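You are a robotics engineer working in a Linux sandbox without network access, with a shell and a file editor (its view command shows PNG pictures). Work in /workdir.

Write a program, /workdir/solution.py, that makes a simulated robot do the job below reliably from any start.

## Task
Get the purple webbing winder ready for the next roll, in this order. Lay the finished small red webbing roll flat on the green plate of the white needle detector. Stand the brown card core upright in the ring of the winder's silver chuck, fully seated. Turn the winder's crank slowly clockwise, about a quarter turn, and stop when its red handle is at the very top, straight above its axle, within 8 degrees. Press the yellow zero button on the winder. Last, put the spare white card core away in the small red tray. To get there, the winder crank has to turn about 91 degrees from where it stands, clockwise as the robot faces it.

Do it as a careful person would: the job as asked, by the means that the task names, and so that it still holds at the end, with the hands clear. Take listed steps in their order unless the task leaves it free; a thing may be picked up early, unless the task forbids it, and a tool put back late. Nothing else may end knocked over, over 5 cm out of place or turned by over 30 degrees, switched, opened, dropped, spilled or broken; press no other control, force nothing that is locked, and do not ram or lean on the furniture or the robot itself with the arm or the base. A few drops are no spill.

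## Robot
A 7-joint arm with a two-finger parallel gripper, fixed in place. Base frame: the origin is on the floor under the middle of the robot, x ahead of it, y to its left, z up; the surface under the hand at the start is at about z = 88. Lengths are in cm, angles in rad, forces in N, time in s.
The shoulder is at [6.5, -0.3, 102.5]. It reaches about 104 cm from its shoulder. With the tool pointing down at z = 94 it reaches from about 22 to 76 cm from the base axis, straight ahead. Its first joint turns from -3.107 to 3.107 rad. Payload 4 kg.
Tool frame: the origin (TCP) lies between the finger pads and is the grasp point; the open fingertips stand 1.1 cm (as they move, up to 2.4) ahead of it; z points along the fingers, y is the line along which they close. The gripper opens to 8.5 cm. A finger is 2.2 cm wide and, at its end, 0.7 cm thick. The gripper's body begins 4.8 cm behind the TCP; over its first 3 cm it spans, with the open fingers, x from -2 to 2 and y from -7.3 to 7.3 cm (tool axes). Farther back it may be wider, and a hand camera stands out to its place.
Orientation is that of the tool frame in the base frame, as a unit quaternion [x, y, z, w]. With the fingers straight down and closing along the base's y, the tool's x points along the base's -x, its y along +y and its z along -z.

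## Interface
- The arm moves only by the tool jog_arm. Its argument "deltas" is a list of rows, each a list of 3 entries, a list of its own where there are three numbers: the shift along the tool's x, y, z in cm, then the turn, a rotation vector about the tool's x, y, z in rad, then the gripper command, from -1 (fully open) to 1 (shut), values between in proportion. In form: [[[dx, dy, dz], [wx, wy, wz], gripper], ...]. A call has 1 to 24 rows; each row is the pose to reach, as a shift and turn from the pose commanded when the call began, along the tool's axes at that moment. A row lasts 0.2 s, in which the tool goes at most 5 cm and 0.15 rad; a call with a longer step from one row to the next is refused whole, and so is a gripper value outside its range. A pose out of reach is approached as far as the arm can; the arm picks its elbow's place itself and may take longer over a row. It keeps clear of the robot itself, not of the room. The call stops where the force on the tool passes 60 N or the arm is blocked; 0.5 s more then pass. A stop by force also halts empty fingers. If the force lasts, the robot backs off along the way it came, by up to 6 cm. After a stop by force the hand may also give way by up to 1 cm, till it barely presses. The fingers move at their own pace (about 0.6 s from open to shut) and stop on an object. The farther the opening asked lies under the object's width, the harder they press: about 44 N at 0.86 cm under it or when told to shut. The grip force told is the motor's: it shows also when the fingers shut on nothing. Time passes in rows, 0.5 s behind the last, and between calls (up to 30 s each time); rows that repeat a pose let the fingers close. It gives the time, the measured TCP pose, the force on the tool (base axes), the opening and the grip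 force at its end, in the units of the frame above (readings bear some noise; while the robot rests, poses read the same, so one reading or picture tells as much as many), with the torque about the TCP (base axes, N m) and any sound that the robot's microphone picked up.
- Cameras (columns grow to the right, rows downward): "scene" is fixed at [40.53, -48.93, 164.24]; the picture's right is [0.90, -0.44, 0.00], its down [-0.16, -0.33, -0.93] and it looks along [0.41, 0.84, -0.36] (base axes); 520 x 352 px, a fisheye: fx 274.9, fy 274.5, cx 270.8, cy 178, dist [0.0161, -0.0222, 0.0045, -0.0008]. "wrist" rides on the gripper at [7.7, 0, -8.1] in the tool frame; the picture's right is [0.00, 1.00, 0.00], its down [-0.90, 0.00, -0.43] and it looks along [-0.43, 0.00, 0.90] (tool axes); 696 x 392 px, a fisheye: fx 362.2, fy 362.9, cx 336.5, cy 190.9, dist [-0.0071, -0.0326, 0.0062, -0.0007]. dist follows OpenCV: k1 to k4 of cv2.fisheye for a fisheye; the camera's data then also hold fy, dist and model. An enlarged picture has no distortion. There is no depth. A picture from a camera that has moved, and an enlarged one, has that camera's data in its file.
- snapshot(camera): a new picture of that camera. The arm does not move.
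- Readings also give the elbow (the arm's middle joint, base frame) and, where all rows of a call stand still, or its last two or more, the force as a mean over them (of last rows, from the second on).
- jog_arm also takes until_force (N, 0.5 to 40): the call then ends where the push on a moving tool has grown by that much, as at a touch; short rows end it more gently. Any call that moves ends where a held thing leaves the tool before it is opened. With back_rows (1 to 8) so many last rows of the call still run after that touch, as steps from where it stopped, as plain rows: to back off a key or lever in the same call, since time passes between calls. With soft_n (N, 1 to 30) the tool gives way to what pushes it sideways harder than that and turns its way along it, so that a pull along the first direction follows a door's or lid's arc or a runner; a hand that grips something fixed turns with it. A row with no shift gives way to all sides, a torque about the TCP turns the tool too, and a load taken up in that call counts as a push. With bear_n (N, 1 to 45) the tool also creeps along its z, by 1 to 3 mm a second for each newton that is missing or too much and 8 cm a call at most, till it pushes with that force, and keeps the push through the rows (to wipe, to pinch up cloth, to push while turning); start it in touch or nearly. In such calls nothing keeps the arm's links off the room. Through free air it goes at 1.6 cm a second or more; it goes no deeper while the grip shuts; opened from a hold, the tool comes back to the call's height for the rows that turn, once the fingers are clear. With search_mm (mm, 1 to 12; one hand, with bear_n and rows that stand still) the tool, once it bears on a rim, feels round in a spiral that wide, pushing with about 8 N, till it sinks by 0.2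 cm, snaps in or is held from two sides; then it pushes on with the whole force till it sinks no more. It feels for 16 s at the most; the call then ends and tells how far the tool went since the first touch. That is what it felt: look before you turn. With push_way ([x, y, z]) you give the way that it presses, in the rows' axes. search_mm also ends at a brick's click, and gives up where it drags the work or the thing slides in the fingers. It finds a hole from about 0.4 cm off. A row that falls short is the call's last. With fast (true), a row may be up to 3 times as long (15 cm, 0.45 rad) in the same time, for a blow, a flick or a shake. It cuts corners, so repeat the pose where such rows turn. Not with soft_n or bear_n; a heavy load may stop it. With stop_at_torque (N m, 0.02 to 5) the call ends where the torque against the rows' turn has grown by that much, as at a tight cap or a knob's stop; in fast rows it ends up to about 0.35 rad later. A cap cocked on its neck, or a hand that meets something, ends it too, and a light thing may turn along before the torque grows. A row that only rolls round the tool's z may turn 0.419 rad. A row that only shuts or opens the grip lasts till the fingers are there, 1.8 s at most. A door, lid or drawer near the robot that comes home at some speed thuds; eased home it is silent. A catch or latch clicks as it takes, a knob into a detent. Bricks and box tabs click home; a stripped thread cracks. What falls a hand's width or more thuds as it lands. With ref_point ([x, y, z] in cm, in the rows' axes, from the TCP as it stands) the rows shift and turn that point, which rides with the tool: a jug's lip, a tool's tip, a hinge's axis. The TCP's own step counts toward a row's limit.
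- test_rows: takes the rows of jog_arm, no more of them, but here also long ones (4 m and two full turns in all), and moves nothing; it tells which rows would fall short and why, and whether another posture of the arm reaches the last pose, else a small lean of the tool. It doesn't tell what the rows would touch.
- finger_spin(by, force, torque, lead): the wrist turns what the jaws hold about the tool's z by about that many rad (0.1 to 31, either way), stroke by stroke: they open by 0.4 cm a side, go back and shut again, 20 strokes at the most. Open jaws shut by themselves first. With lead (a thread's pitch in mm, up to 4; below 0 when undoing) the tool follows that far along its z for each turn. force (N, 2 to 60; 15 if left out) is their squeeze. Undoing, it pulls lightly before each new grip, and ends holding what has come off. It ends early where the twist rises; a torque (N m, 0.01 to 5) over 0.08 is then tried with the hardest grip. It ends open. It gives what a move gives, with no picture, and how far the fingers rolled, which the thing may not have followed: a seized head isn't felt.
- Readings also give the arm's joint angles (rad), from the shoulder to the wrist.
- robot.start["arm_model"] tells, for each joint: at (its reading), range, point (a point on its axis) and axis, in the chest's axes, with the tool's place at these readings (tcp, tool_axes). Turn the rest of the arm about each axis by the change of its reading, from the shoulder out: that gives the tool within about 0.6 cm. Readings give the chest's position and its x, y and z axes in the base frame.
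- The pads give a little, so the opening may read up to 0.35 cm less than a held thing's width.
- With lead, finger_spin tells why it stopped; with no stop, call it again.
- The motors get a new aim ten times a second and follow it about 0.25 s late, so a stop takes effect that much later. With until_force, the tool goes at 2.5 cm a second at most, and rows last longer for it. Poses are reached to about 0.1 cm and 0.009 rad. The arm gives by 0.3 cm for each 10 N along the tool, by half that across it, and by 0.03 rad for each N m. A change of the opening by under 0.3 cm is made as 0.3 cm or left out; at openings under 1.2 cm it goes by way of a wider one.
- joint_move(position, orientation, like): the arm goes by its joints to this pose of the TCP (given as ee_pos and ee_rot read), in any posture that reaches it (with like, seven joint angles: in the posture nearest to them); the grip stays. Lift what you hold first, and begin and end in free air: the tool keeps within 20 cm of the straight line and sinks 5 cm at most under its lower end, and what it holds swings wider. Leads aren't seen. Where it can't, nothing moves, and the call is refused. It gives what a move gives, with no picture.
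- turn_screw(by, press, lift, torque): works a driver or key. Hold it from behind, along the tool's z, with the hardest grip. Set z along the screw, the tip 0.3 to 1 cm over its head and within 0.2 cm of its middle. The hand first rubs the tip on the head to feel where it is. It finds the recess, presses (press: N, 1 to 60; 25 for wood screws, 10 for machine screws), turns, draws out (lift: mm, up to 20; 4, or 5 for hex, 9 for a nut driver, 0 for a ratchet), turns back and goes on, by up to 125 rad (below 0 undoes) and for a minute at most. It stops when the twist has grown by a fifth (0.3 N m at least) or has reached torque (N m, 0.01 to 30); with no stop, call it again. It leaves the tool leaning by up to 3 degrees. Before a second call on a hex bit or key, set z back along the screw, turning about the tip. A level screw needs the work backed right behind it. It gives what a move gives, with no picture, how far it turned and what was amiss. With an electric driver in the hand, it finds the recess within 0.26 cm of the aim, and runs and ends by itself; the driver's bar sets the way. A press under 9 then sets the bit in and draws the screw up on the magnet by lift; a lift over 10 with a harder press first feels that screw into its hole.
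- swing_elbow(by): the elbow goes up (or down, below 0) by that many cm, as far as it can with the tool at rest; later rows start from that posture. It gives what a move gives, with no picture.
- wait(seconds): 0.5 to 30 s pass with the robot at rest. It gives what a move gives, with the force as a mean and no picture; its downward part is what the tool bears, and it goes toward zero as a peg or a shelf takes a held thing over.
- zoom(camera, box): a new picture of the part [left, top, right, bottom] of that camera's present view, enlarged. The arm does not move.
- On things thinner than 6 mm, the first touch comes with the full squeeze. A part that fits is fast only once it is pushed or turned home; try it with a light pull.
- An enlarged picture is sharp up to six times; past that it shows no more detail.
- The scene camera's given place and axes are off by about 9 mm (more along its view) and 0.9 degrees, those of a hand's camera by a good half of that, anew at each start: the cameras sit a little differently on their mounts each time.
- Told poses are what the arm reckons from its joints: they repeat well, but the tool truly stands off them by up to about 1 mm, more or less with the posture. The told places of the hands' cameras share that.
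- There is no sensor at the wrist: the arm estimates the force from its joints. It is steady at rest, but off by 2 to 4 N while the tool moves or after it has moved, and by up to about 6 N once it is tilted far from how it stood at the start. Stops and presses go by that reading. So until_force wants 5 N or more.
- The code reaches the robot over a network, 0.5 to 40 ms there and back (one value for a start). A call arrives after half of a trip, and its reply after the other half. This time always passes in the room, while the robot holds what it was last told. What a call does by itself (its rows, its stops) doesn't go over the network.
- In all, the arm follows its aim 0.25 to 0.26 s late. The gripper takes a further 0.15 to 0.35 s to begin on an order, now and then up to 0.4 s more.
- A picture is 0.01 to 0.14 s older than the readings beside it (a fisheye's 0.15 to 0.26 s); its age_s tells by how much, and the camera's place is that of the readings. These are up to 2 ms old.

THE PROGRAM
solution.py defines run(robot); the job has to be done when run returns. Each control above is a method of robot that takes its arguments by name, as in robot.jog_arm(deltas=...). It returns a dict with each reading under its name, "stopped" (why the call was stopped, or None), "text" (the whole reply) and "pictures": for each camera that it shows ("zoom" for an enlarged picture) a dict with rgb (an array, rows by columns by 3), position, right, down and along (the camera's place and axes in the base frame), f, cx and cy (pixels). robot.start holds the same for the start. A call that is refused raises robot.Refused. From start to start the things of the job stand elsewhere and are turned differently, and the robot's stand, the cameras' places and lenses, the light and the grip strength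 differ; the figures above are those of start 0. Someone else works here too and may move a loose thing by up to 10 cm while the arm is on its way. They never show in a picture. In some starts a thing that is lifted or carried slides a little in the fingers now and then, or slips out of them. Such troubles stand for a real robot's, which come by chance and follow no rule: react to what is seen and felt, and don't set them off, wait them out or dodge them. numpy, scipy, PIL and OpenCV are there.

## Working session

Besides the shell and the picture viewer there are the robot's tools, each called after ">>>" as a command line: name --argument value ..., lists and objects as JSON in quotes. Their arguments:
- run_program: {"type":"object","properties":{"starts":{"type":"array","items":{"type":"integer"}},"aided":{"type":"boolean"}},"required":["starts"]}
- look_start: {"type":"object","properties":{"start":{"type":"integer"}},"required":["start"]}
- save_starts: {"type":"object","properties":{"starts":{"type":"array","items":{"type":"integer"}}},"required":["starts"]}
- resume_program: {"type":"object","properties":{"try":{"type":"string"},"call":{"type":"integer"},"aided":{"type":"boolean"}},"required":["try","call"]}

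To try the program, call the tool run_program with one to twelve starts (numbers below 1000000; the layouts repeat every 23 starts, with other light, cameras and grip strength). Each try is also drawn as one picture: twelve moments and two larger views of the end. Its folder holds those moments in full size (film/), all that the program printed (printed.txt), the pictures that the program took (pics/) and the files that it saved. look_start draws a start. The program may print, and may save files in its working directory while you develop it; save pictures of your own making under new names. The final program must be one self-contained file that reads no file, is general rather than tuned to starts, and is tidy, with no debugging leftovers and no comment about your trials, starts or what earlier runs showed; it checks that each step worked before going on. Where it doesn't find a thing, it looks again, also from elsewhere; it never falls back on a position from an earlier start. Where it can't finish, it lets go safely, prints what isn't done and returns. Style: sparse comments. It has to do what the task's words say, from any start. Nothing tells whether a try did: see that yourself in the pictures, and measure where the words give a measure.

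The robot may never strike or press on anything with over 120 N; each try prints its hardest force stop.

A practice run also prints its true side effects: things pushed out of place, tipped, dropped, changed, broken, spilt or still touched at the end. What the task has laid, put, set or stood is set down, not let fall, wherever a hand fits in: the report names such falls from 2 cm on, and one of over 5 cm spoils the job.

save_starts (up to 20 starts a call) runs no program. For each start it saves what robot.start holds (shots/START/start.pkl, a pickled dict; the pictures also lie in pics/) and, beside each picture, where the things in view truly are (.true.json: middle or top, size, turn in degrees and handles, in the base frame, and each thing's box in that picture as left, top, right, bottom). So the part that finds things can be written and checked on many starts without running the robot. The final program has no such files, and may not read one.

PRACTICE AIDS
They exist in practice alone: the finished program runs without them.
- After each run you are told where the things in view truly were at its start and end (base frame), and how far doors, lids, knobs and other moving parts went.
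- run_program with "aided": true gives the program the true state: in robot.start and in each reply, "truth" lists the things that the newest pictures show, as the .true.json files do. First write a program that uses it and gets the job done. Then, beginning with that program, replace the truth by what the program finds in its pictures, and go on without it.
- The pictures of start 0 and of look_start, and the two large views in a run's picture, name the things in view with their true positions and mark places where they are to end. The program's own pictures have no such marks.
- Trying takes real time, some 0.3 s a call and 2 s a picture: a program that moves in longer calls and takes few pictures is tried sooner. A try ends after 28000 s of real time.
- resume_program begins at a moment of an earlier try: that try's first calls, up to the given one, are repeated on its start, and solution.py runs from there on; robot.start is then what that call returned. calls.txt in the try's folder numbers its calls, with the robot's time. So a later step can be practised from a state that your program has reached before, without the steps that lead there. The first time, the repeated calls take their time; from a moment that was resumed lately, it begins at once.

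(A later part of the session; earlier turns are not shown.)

```bash
cd /workdir; cat src/10_base.py src/20_view.py src/25_find.py
```

```text
"""Ready the webbing winder: roll off, fresh core on, crank up, counter zeroed, spare core away.

Lengths are in cm and angles in degrees. Things are found with the hand camera; the sizes below
describe the things themselves, with heights counted from the bench top.
"""
from collections import namedtuple
from contextlib import suppress
from functools import partial
from itertools import chain, islice, product

import cv2
import numpy as np
from scipy.ndimage import map_coordinates
from scipy.optimize import least_squares
from scipy.spatial.transform import Rotation as Rot

UP = np.array([0.0, 0.0, 1.0])
BENCH = 88.0

Tube = namedtuple("Tube", "outer inner height")
CORE = Tube(2.61, 1.94, 5.5)
ROLL = Tube(5.47, 1.9, 2.5)
RED, BROWN, WHITE, TRAY, CRANK = "red roll", "brown core", "white core", "red tray", "crank"
TUBES = {RED: ROLL, BROWN: CORE, WHITE: CORE}
TRAY_SIZE = np.array([15.0, 10.0, 5.5])
TRAY_WALL = 0.35
PLATE_TOP, PANEL_HEIGHT = 6.3, 14.0
CLUTTER_TOP = 7.0

# The winder's own frame lies on the bench under the chuck, with x toward the zero button.
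PLATTER_RADIUS, PLATTER_TOP = 5.93, 11.4
RING_INNER, RING_OUTER, RING_TOP = 3.17, 3.84, 12.6
BUTTON, BUTTON_X, BUTTON_TOP = Tube(1.14, 0, 0.4), 15.0, 16.9
HANDLE, HANDLE_X = Tube(1.3, 0, 7.8), -13.6
AXLE_HEIGHT, CRANK_LENGTH, CRANK_X = 9.5, 6.0, -8.7
BENCH_FRONT = -31.0
WINDER_BOXES = [
    ((-10.0, -11.3, 0), (47.0, 11.3, 2.0)),
    ((-7.6, -6.6, 0), (7.6, 6.6, 11.0)),
    ((10.0, -4.8, 0), (18.5, 4.8, 16.2)),
    ((3.8, -7.0, 11.0), (20.0, -4.2, 15.8)),
    ((20.0, -10.5, 0), (46.0, 10.5, 18.0)),
]

CAMERA_PLACE = np.array([7.7, 0.0, -8.1])
CAMERA_GAZE = np.array([-0.43, 0.0, 0.903])
PAD_EDGES = [((1.0, 4.45, 0.87), (1.0, 4.8, 0.87)), ((0.6, 4.245, 1.08), (-0.6, 4.245, 1.08)),
             ((-1.045, 4.245, 0.4), (-1.045, 4.245, -2.0)), ((1.1, 4.84, 0.7), (1.1, 4.84, 0.3))]
FULLY_OPEN = 8.5
HOVER = 6.7
HANDLE_LAG = 1.0  # the pads give, so the handle trails the hand
EDGE_POINTS = 72


class Failed(Exception):
    """The job cannot go on."""


class Mishap(Failed):
    """A step went wrong, but may be tried again."""


class NoWay(Mishap):
    """A move would not be clear or within reach."""


Lie = namedtuple("Lie", "centre axis")
Edge = namedtuple("Edge", "points outward shows dark_inside", defaults=(True, False))


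class Fit(namedtuple("Fit", "x seen met")):
    def good(self, least_seen, least_met):
        return self.seen >= least_seen and self.met >= least_met * self.seen


class Pose(namedtuple("Pose", "pos axes")):
    def shifted(self, by):
        return Pose(self.pos + by, self.axes)

    def carry(self, points):
        return self.pos + points @ self.axes.T


def turn(axis, degrees):
    c, s = np.cos(np.radians(degrees)), np.sin(np.radians(degrees))
    return np.roll([[1, 0, 0], [0, c, -s], [0, s, c]], "xyz".index(axis), (0, 1))


def hand(yaw, tilt, lean=0.0):
    """Tool axes: fingers down, the camera's side toward yaw, the tips tilted that way."""
    return turn("z", yaw) @ turn("y", -tilt) @ turn("x", lean) * [1, -1, -1]


def wrap(degrees):
    return (degrees + 180) % 360 - 180


def heading(degrees):
    a = np.radians(degrees)
    return np.stack([np.cos(a), np.sin(a), np.zeros_like(a)], -1)


def direction(vector):
    return np.degrees(np.arctan2(vector[1], vector[0]))


def at_height(point, z):
    return np.array([point[0], point[1], z], float)


def apart(a, b):
    return float(np.hypot(a[0] - b[0], a[1] - b[1]))


def unit(vector):
    return vector / np.linalg.norm(vector)


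def slant(axis):
    return np.degrees(np.arccos(min(abs(axis[2]), 1.0)))


def alike(a, b, cm, degrees):
    return np.linalg.norm(a.centre - b.centre) < cm and abs(a.axis @ b.axis) > np.cos(np.radians(degrees))


def upright_to(axis):
    """The least rotation that takes the vertical to the axis."""
    x, y, z = axis
    k = 1 / max(1 + z, 1e-9)
    return np.array([[1 - k * x * x, -k * x * y, x], [-k * x * y, 1 - k * y * y, y], [-x, -y, z]])


def circle(centre, radius, axis=UP, n=48):
    return centre + radius * heading(np.arange(n) * 360 / n) @ upright_to(axis).T


def cylinder(tube, lie, n=32):
    return np.vstack([circle(lie.centre + s * lie.axis * tube.height / 2, tube.outer, lie.axis, n) for s in (-1, 1)])


def rim(centre, radius, axis=UP):
    outward = circle(0, 1, axis, EDGE_POINTS)
    return Edge(centre + radius * outward, outward)


def box_corners(foot, yaw, size):
    corners = np.array([[x, y, z] for x in (-0.5, 0.5) for y in (-0.5, 0.5) for z in (0, 1)])
    return foot + (corners * size) @ turn("z", yaw).T


def tip_reach(opening):
    """How far the fingertips stand ahead of the TCP."""
    return np.sqrt(5.75 ** 2 - (opening / 2 - 0.57) ** 2) - 3.3


def finger_parts(opening):
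    """The links of both fingers in the tool frame, each as (ball centres, ball radius)."""
    y, z = opening / 2, tip_reach(opening)
    swing = np.arctan2(z + 3.3, y - 0.57) - np.arctan2(4.4, 3.7) - 0.13
    knuckle = (3.06 + 3.18 * np.cos(swing), -8.35 + 3.18 * np.sin(swing))
    inner, outer = (y + 0.75, z - 4.45), (y + 2.55, z - 5.1)
    bars = [((y + 0.38, z - 0.38), (y + 0.38, z - 3.5), 0.38, 1.1),
            ((y + 0.6, z - 1.5), (y + 0.7, z - 3.8), 0.55, 1.1),
            (inner, outer, 0.6, 1.4), (outer, knuckle, 0.65, 1.4), (inner, (1.3, -7.75), 0.6, 1.95)]
    parts = []
    for side in (-1, 1):
        for a, b, radius, half in bars:
            n = int(apart(a, b) / 0.9) + 2
            parts.append((np.array([[x, side * p[0], p[1]] for p in np.linspace(a, b, n)
                                    for x in (radius - half, 0, half - radius)]), radius))
    return parts


def hand_balls(opening):
    """Fingers, gripper body, camera and wrist as rows of x, y, z, radius in the tool frame."""
    body = [[0, 0, -10.2, 3.9], [0, 0, -13, 4.2], [0, 0, -17, 4.5], [0, 0, -22, 4.5], [0, 0, -27, 4.7],
            [0, 0, -31, 5.5], [-4.6, 0, -7.6, 2.2], [-4.6, 0, -9.2, 2.2], [8.3, 0, -9.2, 2.1],
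            [5.5, 0, -11, 1.3], [6, 2.5, -15.5, 2.6], [6, -2.5, -15.5, 2.6]]
    return np.vstack([np.c_[p, np.full(len(p), r)] for p, r in finger_parts(opening)] + [body])


def tube_balls(tube, lie):
    ends = cylinder(Tube(tube.outer - 0.3, 0, tube.height - 0.6), lie, int(7 * tube.outer))
    return np.c_[ends, np.full(len(ends), 0.3)]


def grow(mask, radius):
    """Dilate a mask by so many pixels, or erode it if the radius is negative."""
    disc = cv2.getStructuringElement(cv2.MORPH_ELLIPSE, (2 * abs(radius) + 1,) * 2)
    return (cv2.dilate if radius > 0 else cv2.erode)(mask.astype(np.uint8), disc) > 0


def colour_mask(rgb, name):
    hsv = cv2.cvtColor(cv2.GaussianBlur(rgb, (0, 0), 0.7).astype(np.float32) / 255, cv2.COLOR_RGB2HSV)
    hue, sat, val = np.moveaxis(hsv, -1, 0)
    centre, width, least_sat, least_val = {"red": (0, 13, 0.45, 0.1), "yellow": (47, 11, 0.55, 0.4),
                                           "green": (158, 30, 0.3, 0.15), "brown": (28, 13, 0.27, 0.05)}[name]
    return (abs(wrap(hue - centre)) < width) & (sat > least_sat) & (val > least_val)


def tint(rgb):
    """How warm and how yellowish colours are, whatever their brightness."""
    return np.log(rgb + 1.0) @ [[1, -2], [0, 3], [-1, -1]]


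def blobs(mask, least):
    """The mask's connected parts of at least so many pixels, largest first."""
    _, labels, stats, _ = cv2.connectedComponentsWithStats(mask.astype(np.uint8))
    areas = stats[1:, cv2.CC_STAT_AREA]
    return [labels == i + 1 for i in np.argsort(-areas) if areas[i] >= least]


class View:
    """A picture of the hand camera; mount corrects the camera's told place (shift, turn; tool axes)."""

    def __init__(self, picture, tool, opening, mount):
        self.picture, self.tool, self.opening = picture, tool, opening
        self.rgb = np.ascontiguousarray(picture["rgb"], np.uint8)
        self.smooth = cv2.GaussianBlur(self.rgb.astype(np.float32), (0, 0), 0.7)
        self.focal = np.array([picture["f"], picture.get("fy", picture["f"])], float)
        self.middle = np.array([picture["cx"], picture["cy"]], float)
        self.angles = np.linspace(0, 1.35, 700)
        if picture.get("model") == "fisheye":
            self.radii = self.angles * np.polyval([*picture["dist"][::-1], 1], self.angles ** 2)
        else:
            self.radii = np.tan(self.angles)
        self.remount(mount)

    def placed(self, mount):
        told = np.array([self.picture[k] for k in ("right", "down", "along")], float).T
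        return (np.array(self.picture["position"], float) + self.tool.axes @ mount[:3],
                Rot.from_rotvec(self.tool.axes @ mount[3:]).as_matrix() @ told)

    def remount(self, mount):
        self.pos, self.axes = self.placed(mount)
        self.clear = ~grow(grow(self.rgb.max(-1) < 6, -4), 8)
        self.clear[:2] = self.clear[-2:] = self.clear[:, :2] = self.clear[:, -2:] = False
        for points, radius in finger_parts(self.opening):
            self.hide(self.tool.carry(points), radius + (0.2 if mount.any() else 0.9))

    def hide(self, points, margin):
        self.clear &= ~self.cover(points, margin)

    def cover(self, points, margin=0.0):
        """The pixels that the convex body with these corners takes up."""
        hull = cv2.convexHull(np.round(self.project(points)).astype(np.int32))
        mask = cv2.fillConvexPoly(np.zeros(self.rgb.shape[:2], np.uint8), hull, 1)
        if margin:
            cv2.polylines(mask, [hull], True, 1, int(2 * margin / self.pixel_size(points.mean(0))) + 1)
        return mask > 0

    def pixel_size(self, point):
        return np.linalg.norm(point - self.pos) / self.focal[0]

    def project(self, points, mount=None):
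        pos, axes = (self.pos, self.axes) if mount is None else self.placed(mount)
        v = (np.asarray(points, float) - pos) @ axes
        r = np.maximum(np.hypot(v[..., 0], v[..., 1]), 1e-9)
        bent = np.interp(np.arctan2(r, v[..., 2]), self.angles, self.radii)
        return self.middle + self.focal * v[..., :2] * (bent / r)[..., None]

    def straighten(self, points):
        """Like project, for a lens without distortion."""
        v = (points - self.pos) @ self.axes
        return self.focal[0] * v[:, :2] / np.maximum(v[:, 2:], 0.1)

    def on_level(self, pixels, z, mount=None):
        """Where the pixels' rays meet the height z."""
        pos, axes = (self.pos, self.axes) if mount is None else self.placed(mount)
        m = (np.asarray(pixels, float) - self.middle) / self.focal
        r = np.maximum(np.linalg.norm(m, axis=-1), 1e-9)
        t = np.interp(r, self.radii, self.angles)
        rays = np.concatenate([m * (np.sin(t) / r)[..., None], np.cos(t)[..., None]], -1) @ axes.T
        return pos + rays * ((z - pos[2]) / np.minimum(rays[..., 2], -1e-3))[..., None]

    def read(self, pixels, image=None):
        """Colours (or values of image) at a 2-d array of pixels, and which of them are in clear view."""
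        uv = np.asarray(pixels, np.float32)
        values = cv2.remap(self.smooth if image is None else image, uv, None, cv2.INTER_LINEAR)
        return values, cv2.remap(self.clear.astype(np.uint8), uv, None, cv2.INTER_NEAREST) > 0

    def flatten(self, grid, image=None):
        return self.read(self.project(grid), image)

    def sees(self, points):
        return self.flatten(np.atleast_2d(points)[None])[1][0]


def level_grid(centre, half, step):
    offsets = np.arange(-half, half + step / 2, step)
    x, y = np.meshgrid(offsets, offsets, indexing="ij")
    return np.asarray(centre, float) + np.stack([x, y, np.zeros_like(x)], -1)


def grain_matches(a, b, grid):
    """Pixels of two views that show the same spots of the bench's grain."""
    patch, search = 14, 22
    flats = []
    for view in (a, b):
        rgb, seen = view.flatten(grid)
        grey = np.log(rgb.mean(-1) + 10)
        wood = grow(grow(colour_mask(rgb.astype(np.uint8), "brown"), 8), -8)
        flats.append((cv2.GaussianBlur(grey, (0, 0), 1) - cv2.GaussianBlur(grey, (0, 0), 8), seen & wood))
    usable = grow(flats[0][1] & flats[1][1], -patch)
    edge = patch + search + 1
    usable[:edge] = usable[-edge:] = usable[:, :edge] = usable[:, -edge:] = False
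    spots = cv2.goodFeaturesToTrack(flats[0][0], 150, 0.01, 10, mask=usable.astype(np.uint8), blockSize=15)
    here, there = [], []
    for j, i in np.zeros((0, 2), int) if spots is None else spots[:, 0].astype(int):
        likeness = cv2.matchTemplate(flats[1][0][i - edge:i + edge + 1, j - edge:j + edge + 1],
                                     flats[0][0][i - patch:i + patch + 1, j - patch:j + patch + 1],
                                     cv2.TM_CCOEFF_NORMED)
        u, v = np.unravel_index(likeness.argmax(), likeness.shape)
        if likeness[u, v] > 0.75 and 0 < min(u, v) and max(u, v) < len(likeness) - 1:
            shift = [k - search - 1 + (c[0] - c[2]) / min(2 * (c[0] + c[2] - 2 * c[1]), -1e-9)
                     for k, c in ((u, likeness[u - 1:u + 2, v]), (v, likeness[u, v - 1:v + 2]))]
            here.append(grid[i, j])
            there.append(grid[i, j] + np.array([*shift, 0]) * (grid[1, 0, 0] - grid[0, 0, 0]))
    return a.project(np.reshape(here, (-1, 3))), b.project(np.reshape(there, (-1, 3)))


def finger_outline(views):
    """Each pixel's signed distance from the open fingers: they alone are without colour in every view."""
    chroma = np.max([np.ptp(view.smooth, axis=-1) for view in views], 0)
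    fingers = (chroma < 0.5 * np.median(chroma)).astype(np.uint8)
    out, inside = (cv2.distanceTransform(mask, cv2.DIST_L2, 5) for mask in (1 - fingers, fingers))
    return cv2.GaussianBlur(out - inside, (0, 0), 0.8)


def calibrate(views, centre):
    """The camera's mount error that fits the fingers' outline and makes the views agree on the grain.

    Also returns whether it does so well.
    """
    mount, grid = np.zeros(6), level_grid(at_height(centre, BENCH), 42, 0.16)
    outline, pad = finger_outline(views), np.vstack([np.linspace(a, b, 6) for a, b in PAD_EDGES])
    pads = views[0].tool.carry(np.vstack([pad, pad * [1, -1, 1]]))

    def pad_gaps(x):
        return map_coordinates(outline, views[0].project(pads, x)[:, ::-1].T, order=1, mode="nearest")

    def grain_gaps(x):
        return np.vstack([a.on_level(p, BENCH, x) - b.on_level(q, BENCH, x) for a, b, p, q in pairs])[:, :2]

    for stages in (((0, 0.4), (0.05, 0.4)), ((0.15, 0.4), (0.15, 0.1))):
        pairs = [(a, b, *grain_matches(a, b, grid)) for i, a in enumerate(views) for b in views[:i]]
        for weight, scale in stages:
            mount = least_squares(lambda x: np.r_[grain_gaps(x).ravel(), weight * pad_gaps(x), 0.1 * x[:3], 5 * x[3:]],
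                                  mount, loss="cauchy", f_scale=scale, x_scale=[1, 1, 1, 0.02, 0.02, 0.02]).x
        for view in views:
            view.remount(mount)
    agreeing = (np.linalg.norm(grain_gaps(mount), axis=1) < 0.3).sum()
    return mount, agreeing > 40 and np.median(abs(pad_gaps(mount))) < 2


def hull_distance(corners, points):
    """Signed distance of 2-d points from the convex hull of the corners."""
< truncated lines 359-366 >
...) to coloured patches, given as (view, patch) pairs.

    Returns x and the shares of the body's outline that are in view and that run along a patch's border.
    """
    borders = []
    for view, patch in shown:
        contours = cv2.findContours(patch.astype(np.uint8), cv2.RETR_EXTERNAL, cv2.CHAIN_APPROX_NONE)[0]
        pixels = np.vstack([c[:, 0] for c in contours] + [np.zeros((0, 2), int)])
        pixels = pixels[grow(view.clear, -1)[pixels[:, 1], pixels[:, 0]]]
        if len(pixels) < 15:
            return Fit(np.array(guesses[0], float), 0.0, 0.0)
        borders.append((view, view.straighten(view.on_level(pixels, view.pos[2] - 10))))

    def misses(x):
        corners = body(x)
        return np.concatenate([hull_distance(view.straighten(corners), border[::2]) + 0.5 for view, border in borders])

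    fits = []
    for x in guesses:
        for scale in (6, 1.5):
            fit = least_squares(misses, x, loss="cauchy", f_scale=scale, x_scale="jac", max_nfev=25)
            x = fit.x
        fits.append(fit)
    x = min(fits, key=lambda fit: fit.cost).x
    corners, shares = body(x), []
    for view, border in borders:
        ring = corners[cv2.convexHull(view.straighten(corners).astype(np.float32), returnPoints=False).ravel()]
        outline = np.vstack([np.linspace(a, b, int(np.linalg.norm(b - a) / 0.3) + 1, endpoint=False)
                             for a, b in zip(ring, np.roll(ring, -1, 0))])
        seen = view.sees(outline)
        gaps = np.linalg.norm(view.straighten(outline)[:, None] - border, axis=-1).min(1)
        shares.append([seen.mean(), (seen & (gaps < max(2.5, 0.3 / view.pixel_size(corners.mean(0))))).mean()])
    return Fit(x, *np.mean(shares, 0))


def trace(view, edge, reach):
    """Along an expected edge: the strongest one within reach, its normal, and where it is found and in view."""
    steps = np.linspace(-reach, reach, 33)
    pixels = view.project(edge.points[:, None] + steps[:, None] * edge.outward[:, None])
    rgb, seen = view.read(pixels)
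    seen = seen.all(1) & edge.shows
    slope = np.gradient(np.log(rgb + 25), axis=1)
    slope = slope.mean(-1) if edge.dark_inside else np.linalg.norm(slope, axis=-1) / np.sqrt(3)
    slope = cv2.GaussianBlur(slope, (5, 3), 0) * (1 - 0.4 * (steps / reach) ** 2)
    best, rows = slope.argmax(1), np.arange(len(pixels))
    stride = pixels[:, 17] - pixels[:, 16]
    length = np.maximum(np.linalg.norm(stride, axis=1), 1e-9)
    found = seen & (best > 0) & (best < 32) & (slope[rows, best] > 0.008 * length)
    return pixels[rows, best], stride / length[:, None], found, seen


def fit_edges(views, edges, x, reaches=(0.55, 0.4, 0.3)):
    """Fit the expected edges(x, eye) to those in the views; returns like fit_outline."""
    def misses(x):
        return np.concatenate([
            ((view.project(edge.points) - pixels) * normal).sum(1)[found]
            * min(1.0, view.pixel_size(edge.points[0]) / 0.08)
            for view, row in zip(views, traces) for edge, (pixels, normal, found, _) in zip(edges(x, view.pos), row)])

    x = np.array(x, float)
    for reach in reaches:
        expected = [edges(x, view.pos) for view in views]
        traces = [[trace(view, edge, reach) for edge in row] for view, row in zip(views, expected)]
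        gaps = misses(x)
        if len(gaps) < 20:
            return Fit(x, 0.0, 0.0)
        slopes = np.array([misses(x + 0.01 * d) - gaps for d in np.eye(len(x))]) / 0.01
        step = np.zeros(len(x))
        for scale in reach * np.array([12, 6, 4, 3, 3]):
            weighted = slopes / (1 + ((gaps + step @ slopes) / scale) ** 2)
            step = -np.linalg.solve(weighted @ slopes.T + 8 * np.eye(len(x)), weighted @ gaps)
        x = x + step
    total = sum(np.sum(edge.shows * np.ones(EDGE_POINTS)) for row in expected for edge in row)
    return Fit(x, sum(seen.sum() for row in traces for *_, seen in row) / total, (abs(misses(x)) < 1).sum() / total)


def ring_scores(view, grid, axis):
    """For each point of a grid: by how much nearly all of a core's end face there outshines its hole."""
    bright = np.log(view.smooth.mean(-1) + 15)
    u, v = circle(np.zeros(3), 1.0, axis, 4)[:2]
    middle, along_u, along_v = [p.astype(np.float32) for p in (
        view.project(grid), *((view.project(grid + w) - view.project(grid - w)) / 2 for w in (u, v)))]
    rises = []
    for c, s, _ in heading(np.arange(0, 360, 18)):
        (hole, a), (face, b) = [view.read(middle + float(r * c) * along_u + float(r * s) * along_v, bright)
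                                for r in (CORE.inner - 0.4, (CORE.inner + CORE.outer) / 2)]
        rises.append(np.where(a & b, face - hole, 9))
    rises = np.sort(rises, 0)
    count = (rises < 9).sum(0)
    sight = view.pos - grid
    facing = sight @ axis > 0.35 * np.linalg.norm(sight, axis=-1)
    return np.where(facing & (count >= 11), np.take_along_axis(rises, count[None] // 4, 0)[0], -9)


def lump_scores(view, grid):
    """For each point of a grid: how fully sharp edges enclose a plain patch of a core's size round it."""
    step = grid[1, 0, 0] - grid[0, 0, 0]
    rgb, seen = view.flatten(grid)
    slope = np.linalg.norm(np.gradient(np.log(rgb + 25), axis=(0, 1)), axis=(0, 3))
    sharp = (slope - cv2.GaussianBlur(slope, (0, 0), 0.6 / step)).clip(0, 0.03) / 0.03 * seen
    radii = np.linalg.norm(level_grid([0, 0, 0], 4, step), axis=-1)
    ring, disc = (part / part.sum() for part in (abs(radii - CORE.outer - 0.5) < step, radii < CORE.outer - 0.7))
    return (cv2.filter2D(cv2.dilate(sharp, np.ones((round(1.4 / step),) * 2)), -1, ring)
            - cv2.filter2D(4 * sharp + ~seen, -1, disc))


def peaks(scores, least, most):
    tops = np.argwhere((scores >= cv2.dilate(scores, np.ones((11, 11)))) & (scores > least))
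    return sorted(map(tuple, tops), key=lambda p: -scores[p])[:most]


def patches(view, colour, z, least, most):
    """Patches of a colour, each with its points at the height z, whose area there lies in the range."""
    for patch in blobs(colour_mask(view.rgb, colour) & view.clear, 20):
        points = view.on_level(np.argwhere(patch)[:, ::-1], z)[:, :2].astype(np.float32)
        if least < cv2.contourArea(cv2.convexHull(points)) < most and apart(points.mean(0), view.pos) < 70:
            yield patch, points


def best_fit(fits, least_seen, least_met):
    return max((fit for fit in fits if fit.good(least_seen, least_met)), key=lambda fit: fit.met, default=None)


def find_roll(view, z):
    """The roll, lying flat with its middle at the height z."""
    def body(x):
        return cylinder(ROLL, Lie(at_height(x, z), UP))

    fit = best_fit([fit_outline([(view, patch)], body, [points.mean(0)])
                    for patch, points in patches(view, "red", z, 45, 220)], 0.5, 0.7)
    return fit and Lie(at_height(fit.x, z), UP)


def find_tray(view):
    """The tray's foot and yaw."""
    def body(x):
        return box_corners(at_height(x, BENCH), x[2], TRAY_SIZE)

    fits = []
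    for patch, points in patches(view, "red", BENCH + TRAY_SIZE[2] / 2, 70, 450):
        middle, _, yaw = cv2.minAreaRect(points)
        fits.append(fit_outline([(view, patch)], body, [[*middle, yaw + k] for k in (0, 45, 90, 135)]))
    fit = best_fit(fits, 0.55, 0.8)
    return fit and (at_height(fit.x, BENCH), fit.x[2])


def find_plate(view):
    """The middle, yaw and size of what shows of the green plate; its x points away from the robot."""
    for _, points in patches(view, "green", BENCH + PLATE_TOP, 450, 1400):
        (x, y), size, yaw = cv2.minAreaRect(points)
        quarters = round((direction([x, y]) - yaw) / 90)
        if min(size) > 18 and max(size) < 45:
            return np.array([x, y, BENCH + PLATE_TOP]), yaw + 90 * quarters, np.roll(size, quarters)
    return None


def find_button(view, chuck):
    """The top of the yellow button behind the chuck, whose foot on the bench is given."""
    top = chuck[2] + BUTTON_TOP

    def body(x):
        return cylinder(BUTTON, Lie(at_height(x, top - BUTTON.height), UP))

    fit = best_fit([fit_outline([(view, patch)], body, [points.mean(0)])
                    for patch, points in patches(view, "yellow", top, 2, 9)
                    if abs(apart(points.mean(0), chuck) - BUTTON_X) < 2], 0.8, 0.7)
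    return fit and at_height(fit.x, top)


def find_chuck(view, near):
    """The foot of the bare chuck's axis on the bench."""
    def rims(x, eye):
        return [rim(x + top * UP, radius) for radius, top in (
            (PLATTER_RADIUS, PLATTER_TOP), (RING_OUTER, RING_TOP), (RING_INNER, RING_TOP))]

    fits = [fit_edges([view], rims, start, (0.35, 0.25, 0.25)) for start in (near, *circle(near, 0.5, n=6))]
    fit = best_fit([fit for fit in fits if abs(fit.x[2] - near[2]) < 0.7], 0.7, 0.55)
    return fit and at_height(fit.x, near[2])


def find_handle(views, winder):
    """The crank's angle, clockwise from the robot's left, from two views or more."""
    def body(x):
        return cylinder(HANDLE, Lie(winder.handle(*x), winder.axes[:, 0]))

    reds = [colour_mask(view.rgb, "red") & view.clear for view in views]
    covers = {angle: [view.cover(body([angle])) for view in views] for angle in range(-90, 270, 10)}
    likely = sorted(covers, key=lambda a: -sum((r & c).sum() / (c.sum() + 50) for r, c in zip(reds, covers[a])))
    fits = [fit_outline([(view, red & grow(cover, 8)) for view, red, cover in zip(views, reds, covers[angle])],
                        body, [[angle, HANDLE_X, CRANK_LENGTH]]) for angle in likely[:4]]
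    fit = best_fit([fit for fit in fits if abs(fit.x[2] - CRANK_LENGTH) < 0.8], 0.6, 0.6)
    return fit and float(fit.x[0])


def tube_edges(tube, lie, eye):
    """The inner and outer rim of the end that faces the eye, then the rest of the tube's outline."""
    axis = lie.axis * np.copysign(1, (eye - lie.centre) @ lie.axis)
    near = lie.centre + tube.height / 2 * axis
    facing, aside = unit(eye - near) @ axis, np.cross(axis, eye - near) + 1e-9
    frame = np.array([np.cross(unit(aside), axis), unit(aside), axis])
    visible = np.degrees(np.arccos(min(tube.outer / np.linalg.norm(aside), 1)))

    def flank(outward):
        """How wide the tube's side looks next to these points of the rim."""
        return tube.height * (outward @ (eye - near) - tube.outer) / np.linalg.norm(eye - near)

    t = np.linspace(-0.9, 0.9, EDGE_POINTS // 4)
    ones = np.ones(len(t))
    angles = np.r_[180 + t * (180 - visible) if facing > 0 else t * visible, t * visible, ones * visible, -ones * visible]
    radial, heights = heading(angles) @ frame, np.r_[ones, -ones, t, t] * tube.height / 2
    points = lie.centre + tube.outer * radial + heights[:, None] * axis
    outward = np.cross(np.vstack([np.cross(axis, radial[:2 * len(t)]), [axis] * 2 * len(t)]), eye - points)
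    # the roll's face does not stand out against its side, so only its outline counts
    least, most = (0.7, np.inf) if tube == CORE else (0.1, 0.1)
    shows = np.r_[ones * facing < 0.3, flank(radial[len(t):2 * len(t)]) > least, np.r_[ones, ones] * facing < 0.8]
    hole, face = rim(near, tube.inner, axis), rim(near, tube.outer, axis)
    return [hole._replace(shows=facing >= 0.3, dark_inside=tube == CORE),
            face._replace(shows=(facing >= 0.3) & (flank(face.outward) <= most)),
            Edge(points, outward / np.linalg.norm(outward, axis=1, keepdims=True), shows)]


def core_kind(view, lie, wood):
    """Which core shows there, if any; wood is the bench's tint."""
    hole, face = tube_edges(CORE, lie, view.pos)[:2]
    lying = slant(lie.axis) > 60
    card = rim(lie.centre, 1.2, unit(view.pos - lie.centre)).points if lying else (hole.points + face.points) / 2
    rgb, seen = view.flatten(np.stack([card, hole.points - 0.4 * hole.outward]))
    if seen.all(0).mean() < 0.4:
        return None
    card, inside = rgb[:, seen.all(0)] + 1
    colour = np.median(card, 0)
    if np.median(abs(np.log(card / colour)).max(1)) > 0.28 or not lying and np.median(np.log(card / inside)) < 0.5:
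        return None
    warmer = (tint(colour) - wood)[0]
    return BROWN if -0.33 < warmer < 0.15 else WHITE if -0.8 < warmer < 0 else None


def find_cores(view, z, wood):
    """The cores that stand with their middles at the height z, as (kind, lie), the clearest first."""
    grid = level_grid(view.on_level(view.middle, z + CORE.height / 2), 42, 0.3)
    found = []
    for spot in peaks(ring_scores(view, grid, UP), 0.1, 8):
        fit = fit_edges([view], lambda x, eye: tube_edges(CORE, Lie(at_height(x, z), UP), eye)[:2], grid[spot][:2])
        lie = Lie(at_height(fit.x, z), UP)
        kind = fit.good(0.45, 0.66) and core_kind(view, lie, wood)
        if kind:
            found.append((fit.met, kind, lie))
    return [(kind, lie) for _, kind, lie in sorted(found, key=lambda f: -f[0])]


def nudged(lie, x):
    return Lie(lie.centre + x[:3], upright_to(lie.axis) @ unit(np.r_[x[3:], 5]))


def measure_tube(views, tube, guess):
    """Fit a tube's whole lie to views that show it near the guess."""
    def edges(x, eye):
        return tube_edges(tube, nudged(guess, x), eye)

    # a core's outer rim is left out of the wide search: from afar it is easily taken for the inner one
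    rough = fit_edges(views, lambda x, eye: edges(x, eye)[::2 if tube == CORE else 1], np.zeros(5), (0.9, 0.8, 0.6))
    starts = [np.zeros(5), rough.x] if rough.good(0.3, 0.4) else [np.zeros(5)]
    fit = max((fit_edges(views, edges, x, (0.45, 0.35, 0.3)) for x in starts), key=lambda fit: fit.met)
    return fit._replace(x=nudged(guess, fit.x))


def roll_guesses(view):
    """Rough lies of whatever looks like the roll, at any height and slant."""
    for patch, _ in patches(view, "red", BENCH + 8, 25, 400):
        guess = Lie(view.on_level(np.argwhere(patch).mean(0)[::-1], BENCH + 8), UP)
        for lean in (np.zeros(3), *circle(0, 4.5, n=4)):
            fit = fit_outline([(view, patch)], lambda x: cylinder(ROLL, nudged(guess, x)), [[0, 0, 0, *lean[:2]]])
            if fit.good(0.4, 0.6):
                yield nudged(guess, fit.x)


def core_guesses(view):
    """Rough lies of whatever looks like a core, standing or leaning at any height, or on its side."""
    def grid_at(height, step):
        return level_grid(view.on_level(view.middle, BENCH + height), view.pos[2] - BENCH - height, step)

    axes = [UP, *(unit(UP + lean) for lean in circle(0, 0.55, n=6))]
    for height in (6, 12, 17):
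        grid = grid_at(height, 0.35)
        scores = np.array([ring_scores(view, grid, axis) for axis in axes])
        for i, j in peaks(scores.max(0), 0.25, 3):
            for k in {0, *np.argsort(-scores[:, i, j])[:2]}:
                yield Lie(grid[i, j] - CORE.height / 2 * axes[k], axes[k])
    for height in (3, 14):
        grid = grid_at(height, 0.16)
        for spot in peaks(lump_scores(view, grid), 0.6, 10):
            for yaw in range(0, 180, 30):
                yield Lie(grid[spot], heading(yaw))
```

```bash
cd /workdir; cat src/28_room.py src/30_arm.py
```

```text
def outside(gaps):
    """Signed distance from a body, given the signed gaps along its square directions."""
    return np.linalg.norm(np.maximum(gaps, 0), axis=-1) + np.minimum(gaps.max(-1), 0)


def box_solid(origin, yaw, low, high):
    axes, middle, half = turn("z", yaw), np.add(high, low) / 2, np.subtract(high, low) / 2
    return lambda points: outside(abs((points - origin) @ axes - middle) - half)


def rod_solid(centre, axis, radius, length):
    def distance(points):
        along = (points - centre) @ axis
        across = np.linalg.norm(points - centre - along[..., None] * axis, axis=-1)
        return outside(np.stack([across - radius, abs(along) - length / 2], -1))
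    return distance


def tray_solids(foot, yaw):
    x, y, z = TRAY_SIZE / [2, 2, 1]
    t = TRAY_WALL
    return [box_solid(foot, yaw, low, high) for low, high in (
        ((-x, -y, 0), (x, y, t)), ((-x, -y, 0), (t - x, y, z)), ((x - t, -y, 0), (x, y, z)),
        ((-x, -y, 0), (x, t - y, z)), ((-x, y - t, 0), (x, y, z)))]


def detector_solids(middle, yaw, size):
    x, y = size / 2 + 2.5
    return [box_solid(middle, yaw, (-x, -y, -PLATE_TOP), (x, y, 0)),
            box_solid(middle, yaw, (x - 2.5, -y, -PLATE_TOP), (x + 15, y, PANEL_HEIGHT))]


class Winder:
    def __init__(self, chuck, button):
        self.chuck, self.button, self.yaw = chuck, button, direction(button - chuck)
        self.axes = turn("z", self.yaw)
        self.seat = chuck + (PLATTER_TOP + CORE.height / 2) * UP

    def point(self, local):
        return self.chuck + self.axes @ local

    def inland(self, points):
        """How far the points lie behind the bench's front edge."""
        return (points - self.chuck) @ self.axes[:, 0] - BENCH_FRONT

    def handle(self, angle, x=HANDLE_X, reach=CRANK_LENGTH):
        return self.point(turn("x", angle) @ [x, reach, 0] + AXLE_HEIGHT * UP)

    def solids(self):
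        return [box_solid(self.chuck, self.yaw, *box) for box in WINDER_BOXES] + [
            rod_solid(self.chuck + top / 2 * UP, UP, radius, top)
            for radius, top in ((PLATTER_RADIUS, PLATTER_TOP), (RING_OUTER, RING_TOP))]

    def crank_solids(self, angle):
        """The handle, then the crank's arm and hub."""
        ahead = self.axes[:, 0]
        return [rod_solid(self.handle(angle), ahead, HANDLE.outer, HANDLE.height)] + [
            rod_solid(self.handle(angle, CRANK_X, reach), ahead, radius, 2.0)
            for reach, radius in ((0, 2.0), (2.5, 1.3), (4.2, 1.3), (CRANK_LENGTH, 1.3))]


class Room:
    """What the hand has to keep off: named solids, and whatever hides the bench's wood."""

    STEP = 0.5

    def __init__(self, middle, wood):
        self.grid, self.wood = level_grid(at_height(middle, BENCH), 80, self.STEP), wood
        self.free = np.zeros(self.grid.shape[:2], bool)
        self.solids = {"bench": [lambda points: points[..., 2] - BENCH], "clutter": [self.clutter]}
        self.mark_free(self.free)

    def mark_free(self, cells):
        self.free = self.free | cells
        self.gaps = self.STEP * cv2.distanceTransform(
            grow(grow(self.free, 3), -3).astype(np.uint8), cv2.DIST_L2, cv2.DIST_MASK_PRECISE)

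    def gap(self, points):
        cells = np.round((points - self.grid[0, 0])[..., :2] / self.STEP).astype(int).clip(0, len(self.grid) - 1)
        return self.gaps[cells[..., 0], cells[..., 1]]

    def clutter(self, points):
        return outside(np.stack([self.gap(points) - self.STEP, points[..., 2] - BENCH - CLUTTER_TOP], -1))

    def note(self, view):
        bare = colour_mask(view.rgb, "brown") & ((tint(view.smooth) - self.wood)[..., 1] < 0.15)
        bare, seen = view.flatten(self.grid, bare.astype(np.uint8))
        near = np.linalg.norm(self.grid - view.pos, axis=-1) < 65
        self.mark_free(grow(grow((bare > 0) & seen & near, -2), 2))

    def put(self, name, solids):
        self.solids[name] = solids
        self.mark_free(np.min([solid(self.grid) for solid in solids], 0) < 1.8)

    def distance(self, points, but=()):
        return np.min([solid(points) for name, solids in self.solids.items() if name not in but
                       for solid in solids], 0)

    def clearance(self, balls, poses, but=()):
        """The least gap that these balls, riding on the tool, leave over the poses."""
        return (self.distance(np.stack([pose.carry(balls[:, :3]) for pose in poses]), but) - balls[:, 3]).min()


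class Arm:
    """Moves the tool through poses, each a pair of position and axes in the base frame."""

    def __init__(self, robot):
        self.robot, self.now, self.opening = robot, robot.start, FULLY_OPEN
        model = robot.start["arm_model"]
        joints = np.array(model["point"])
        self.shoulder = np.array(robot.start["chest position"]) + [*joints[0, :2], joints[1, 2]]
        self.links = np.linalg.norm(np.diff([*joints[[1, 3, 5]], model["tcp"]], axis=0), axis=1)

    @property
    def pose(self):
        return Pose(np.array(self.now["ee_pos"], float), Rot.from_quat(self.now["ee_rot"]).as_matrix())

    def bearing(self, point):
        return direction(point[:2] - self.shoulder[:2])

    def posture(self, pose, slack=0.0):
        """Joint angles that reach the pose with the elbow up and some slack to the limits, or None."""
        upper, fore, tool = self.links
        to_wrist = pose.pos - tool * pose.axes[:, 2] - self.shoulder
        far = np.linalg.norm(to_wrist)
        if not 26 + slack < far < upper + fore - 0.8 - slack or np.hypot(*to_wrist[:2]) < 12 + slack:
            return None
        q1 = np.arctan2(to_wrist[1], to_wrist[0])
        q2 = np.arccos(to_wrist[2] / far) - np.arccos((upper ** 2 + far ** 2 - fore ** 2) / (2 * upper * far))
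        q4 = np.pi - np.arccos((upper ** 2 + fore ** 2 - far ** 2) / (2 * upper * fore))
        wrist = turn("y", -np.degrees(q2 + q4)) @ turn("z", -np.degrees(q1)) @ pose.axes * [-1, -1, 1]
        q5, q6, q7 = (-np.arctan2(wrist[1, 2], wrist[0, 2]), np.arccos(np.clip(wrist[2, 2], -1, 1)),
                      -np.arctan2(wrist[2, 1], -wrist[2, 0]))
        if min(2.0 - abs(q5), q6 - 0.25, 1.99 - q6, 2.85 - abs(q7)) > 0.04 * slack:
            return [float(q) for q in (q1, q2, 0, q4, q5, q6, q7)]
        return None

    def reaches(self, poses):
        return all(self.posture(pose) for pose in poses)

    def within_reach(self, pose):
        """The pose, shifted toward or away from the robot and, failing that, turned as far as the arm needs."""
        r, bearing, z, *angles = self.polar(pose)
        for share in np.linspace(0, 1, 6):
            eased = (1 - share) * np.array(angles) + [0, 35 * share, 0]
            for shift in sorted(range(-20, 21), key=abs):
                near = self.from_polar(r + shift, bearing, z, *eased)
                if self.posture(near, 1.0):
                    return near
        return pose

    def polar(self, pose):
        """Reach, bearing and height; then, counted from the bearing, the roll and the tilts ahead and aside."""
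        bearing = self.bearing(pose.pos)
        axes = turn("z", -bearing) @ pose.axes
        tilting = upright_to(-axes[:, 2])
        aside, back, _ = Rot.from_matrix(tilting).as_rotvec(degrees=True)
        return np.array([apart(pose.pos, self.shoulder), bearing, pose.pos[2],
                         direction(axes[:, 0] @ tilting), -back, aside])

    def from_polar(self, r, bearing, z, roll, ahead, aside):
        tilting = Rot.from_rotvec([aside, -ahead, 0], degrees=True).as_matrix()
        return Pose(at_height(self.shoulder + r * heading(bearing), z), turn("z", bearing) @ tilting @ hand(roll, 0))

    def between(self, first, last, step=3.0):
        """Rows from one pose to another, on an arc round the arm's first joint."""
        a, b = self.polar(first), self.polar(last)
        d = b - a
        length = np.linalg.norm([d[0], np.radians(d[1]) * max(a[0], b[0]), d[2]])
        n = int(max(length / step, (abs(d[1]) + abs(d[3]) + np.hypot(*d[4:])) / 8)) + 1
        return [self.from_polar(*row) for row in np.linspace(a, b, n + 1)[1:]]

    def call(self, control, **arguments):
        try:
            self.now = control(**arguments)
        except self.robot.Refused as refusal:
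            raise NoWay(f"a move was refused ({refusal})") from refusal

    def follow(self, poses, **options):
        """Returns whether the tool got to the last pose without a stop."""
        grip = float(np.clip(1 - 2 * self.opening / FULLY_OPEN, -1, 1))
        while poses:
            pos, axes = self.pose
            poses = self.between(self.pose, poses[0]) + poses[1:]
            batch, poses = poses[:24], poses[24:]
            self.call(self.robot.jog_arm, **options, deltas=[
                [(axes.T @ (p - pos)).tolist(), Rot.from_matrix(axes.T @ r).as_rotvec().tolist(), grip]
                for p, r in batch])
            if self.now["stopped"] or np.linalg.norm(self.pose.pos - batch[-1].pos) > 1.5:
                return False
        return True

    def move(self, pose, step=3.0, **options):
        return self.follow(self.between(self.pose, pose, step), **options)

    def swing(self, pose):
        self.call(self.robot.joint_move, position=pose.pos.tolist(), like=self.posture(pose),
                  orientation=Rot.from_matrix(pose.axes).as_quat().tolist())

    def raise_elbow(self):
        """The elbow drifts aside and down as the hand turns; bring it back up."""
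        posture = self.posture(self.pose)
        sag = self.shoulder[2] + self.links[0] * np.cos(posture[1]) - self.now["elbow"][2] if posture else 0
        if sag > 2:
            self.call(self.robot.swing_elbow, by=float(sag))

    def twisted(self):
        return abs(self.now["joint angles"][2]) > 1.3

    def grip(self, opening):
        self.opening = opening
        self.follow([self.pose] * 2)
        return self.now["grip_width"]

    def holds(self, width):
        """Whether the fingers press on something of about that width."""
        return (self.now["gripper_force"] > 2 and -0.4 < self.now["grip_width"] - width < 1
                and "left the tool" not in str(self.now["stopped"]))

    def look(self, mount):
        self.follow([self.pose])  # a picture is older than its readings, so the arm has to be at rest
        return View(self.robot.snapshot(camera="wrist")["pictures"]["wrist"], self.pose, self.now["grip_width"], mount)

    def viewpoint(self, target, distance, yaw, tilt):
        """A pose from which the camera looks at the target; yaw counts from the target's bearing."""
        turns = [hand(self.bearing(target) + yaw, tilt - steeper) for steeper in range(0, 30, 4)]
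        poses = [Pose(target - axes @ (CAMERA_PLACE + distance * CAMERA_GAZE), axes) for axes in turns]
        return next((pose for pose in poses if self.posture(pose, 1.0)), None) or self.within_reach(poses[0])
```

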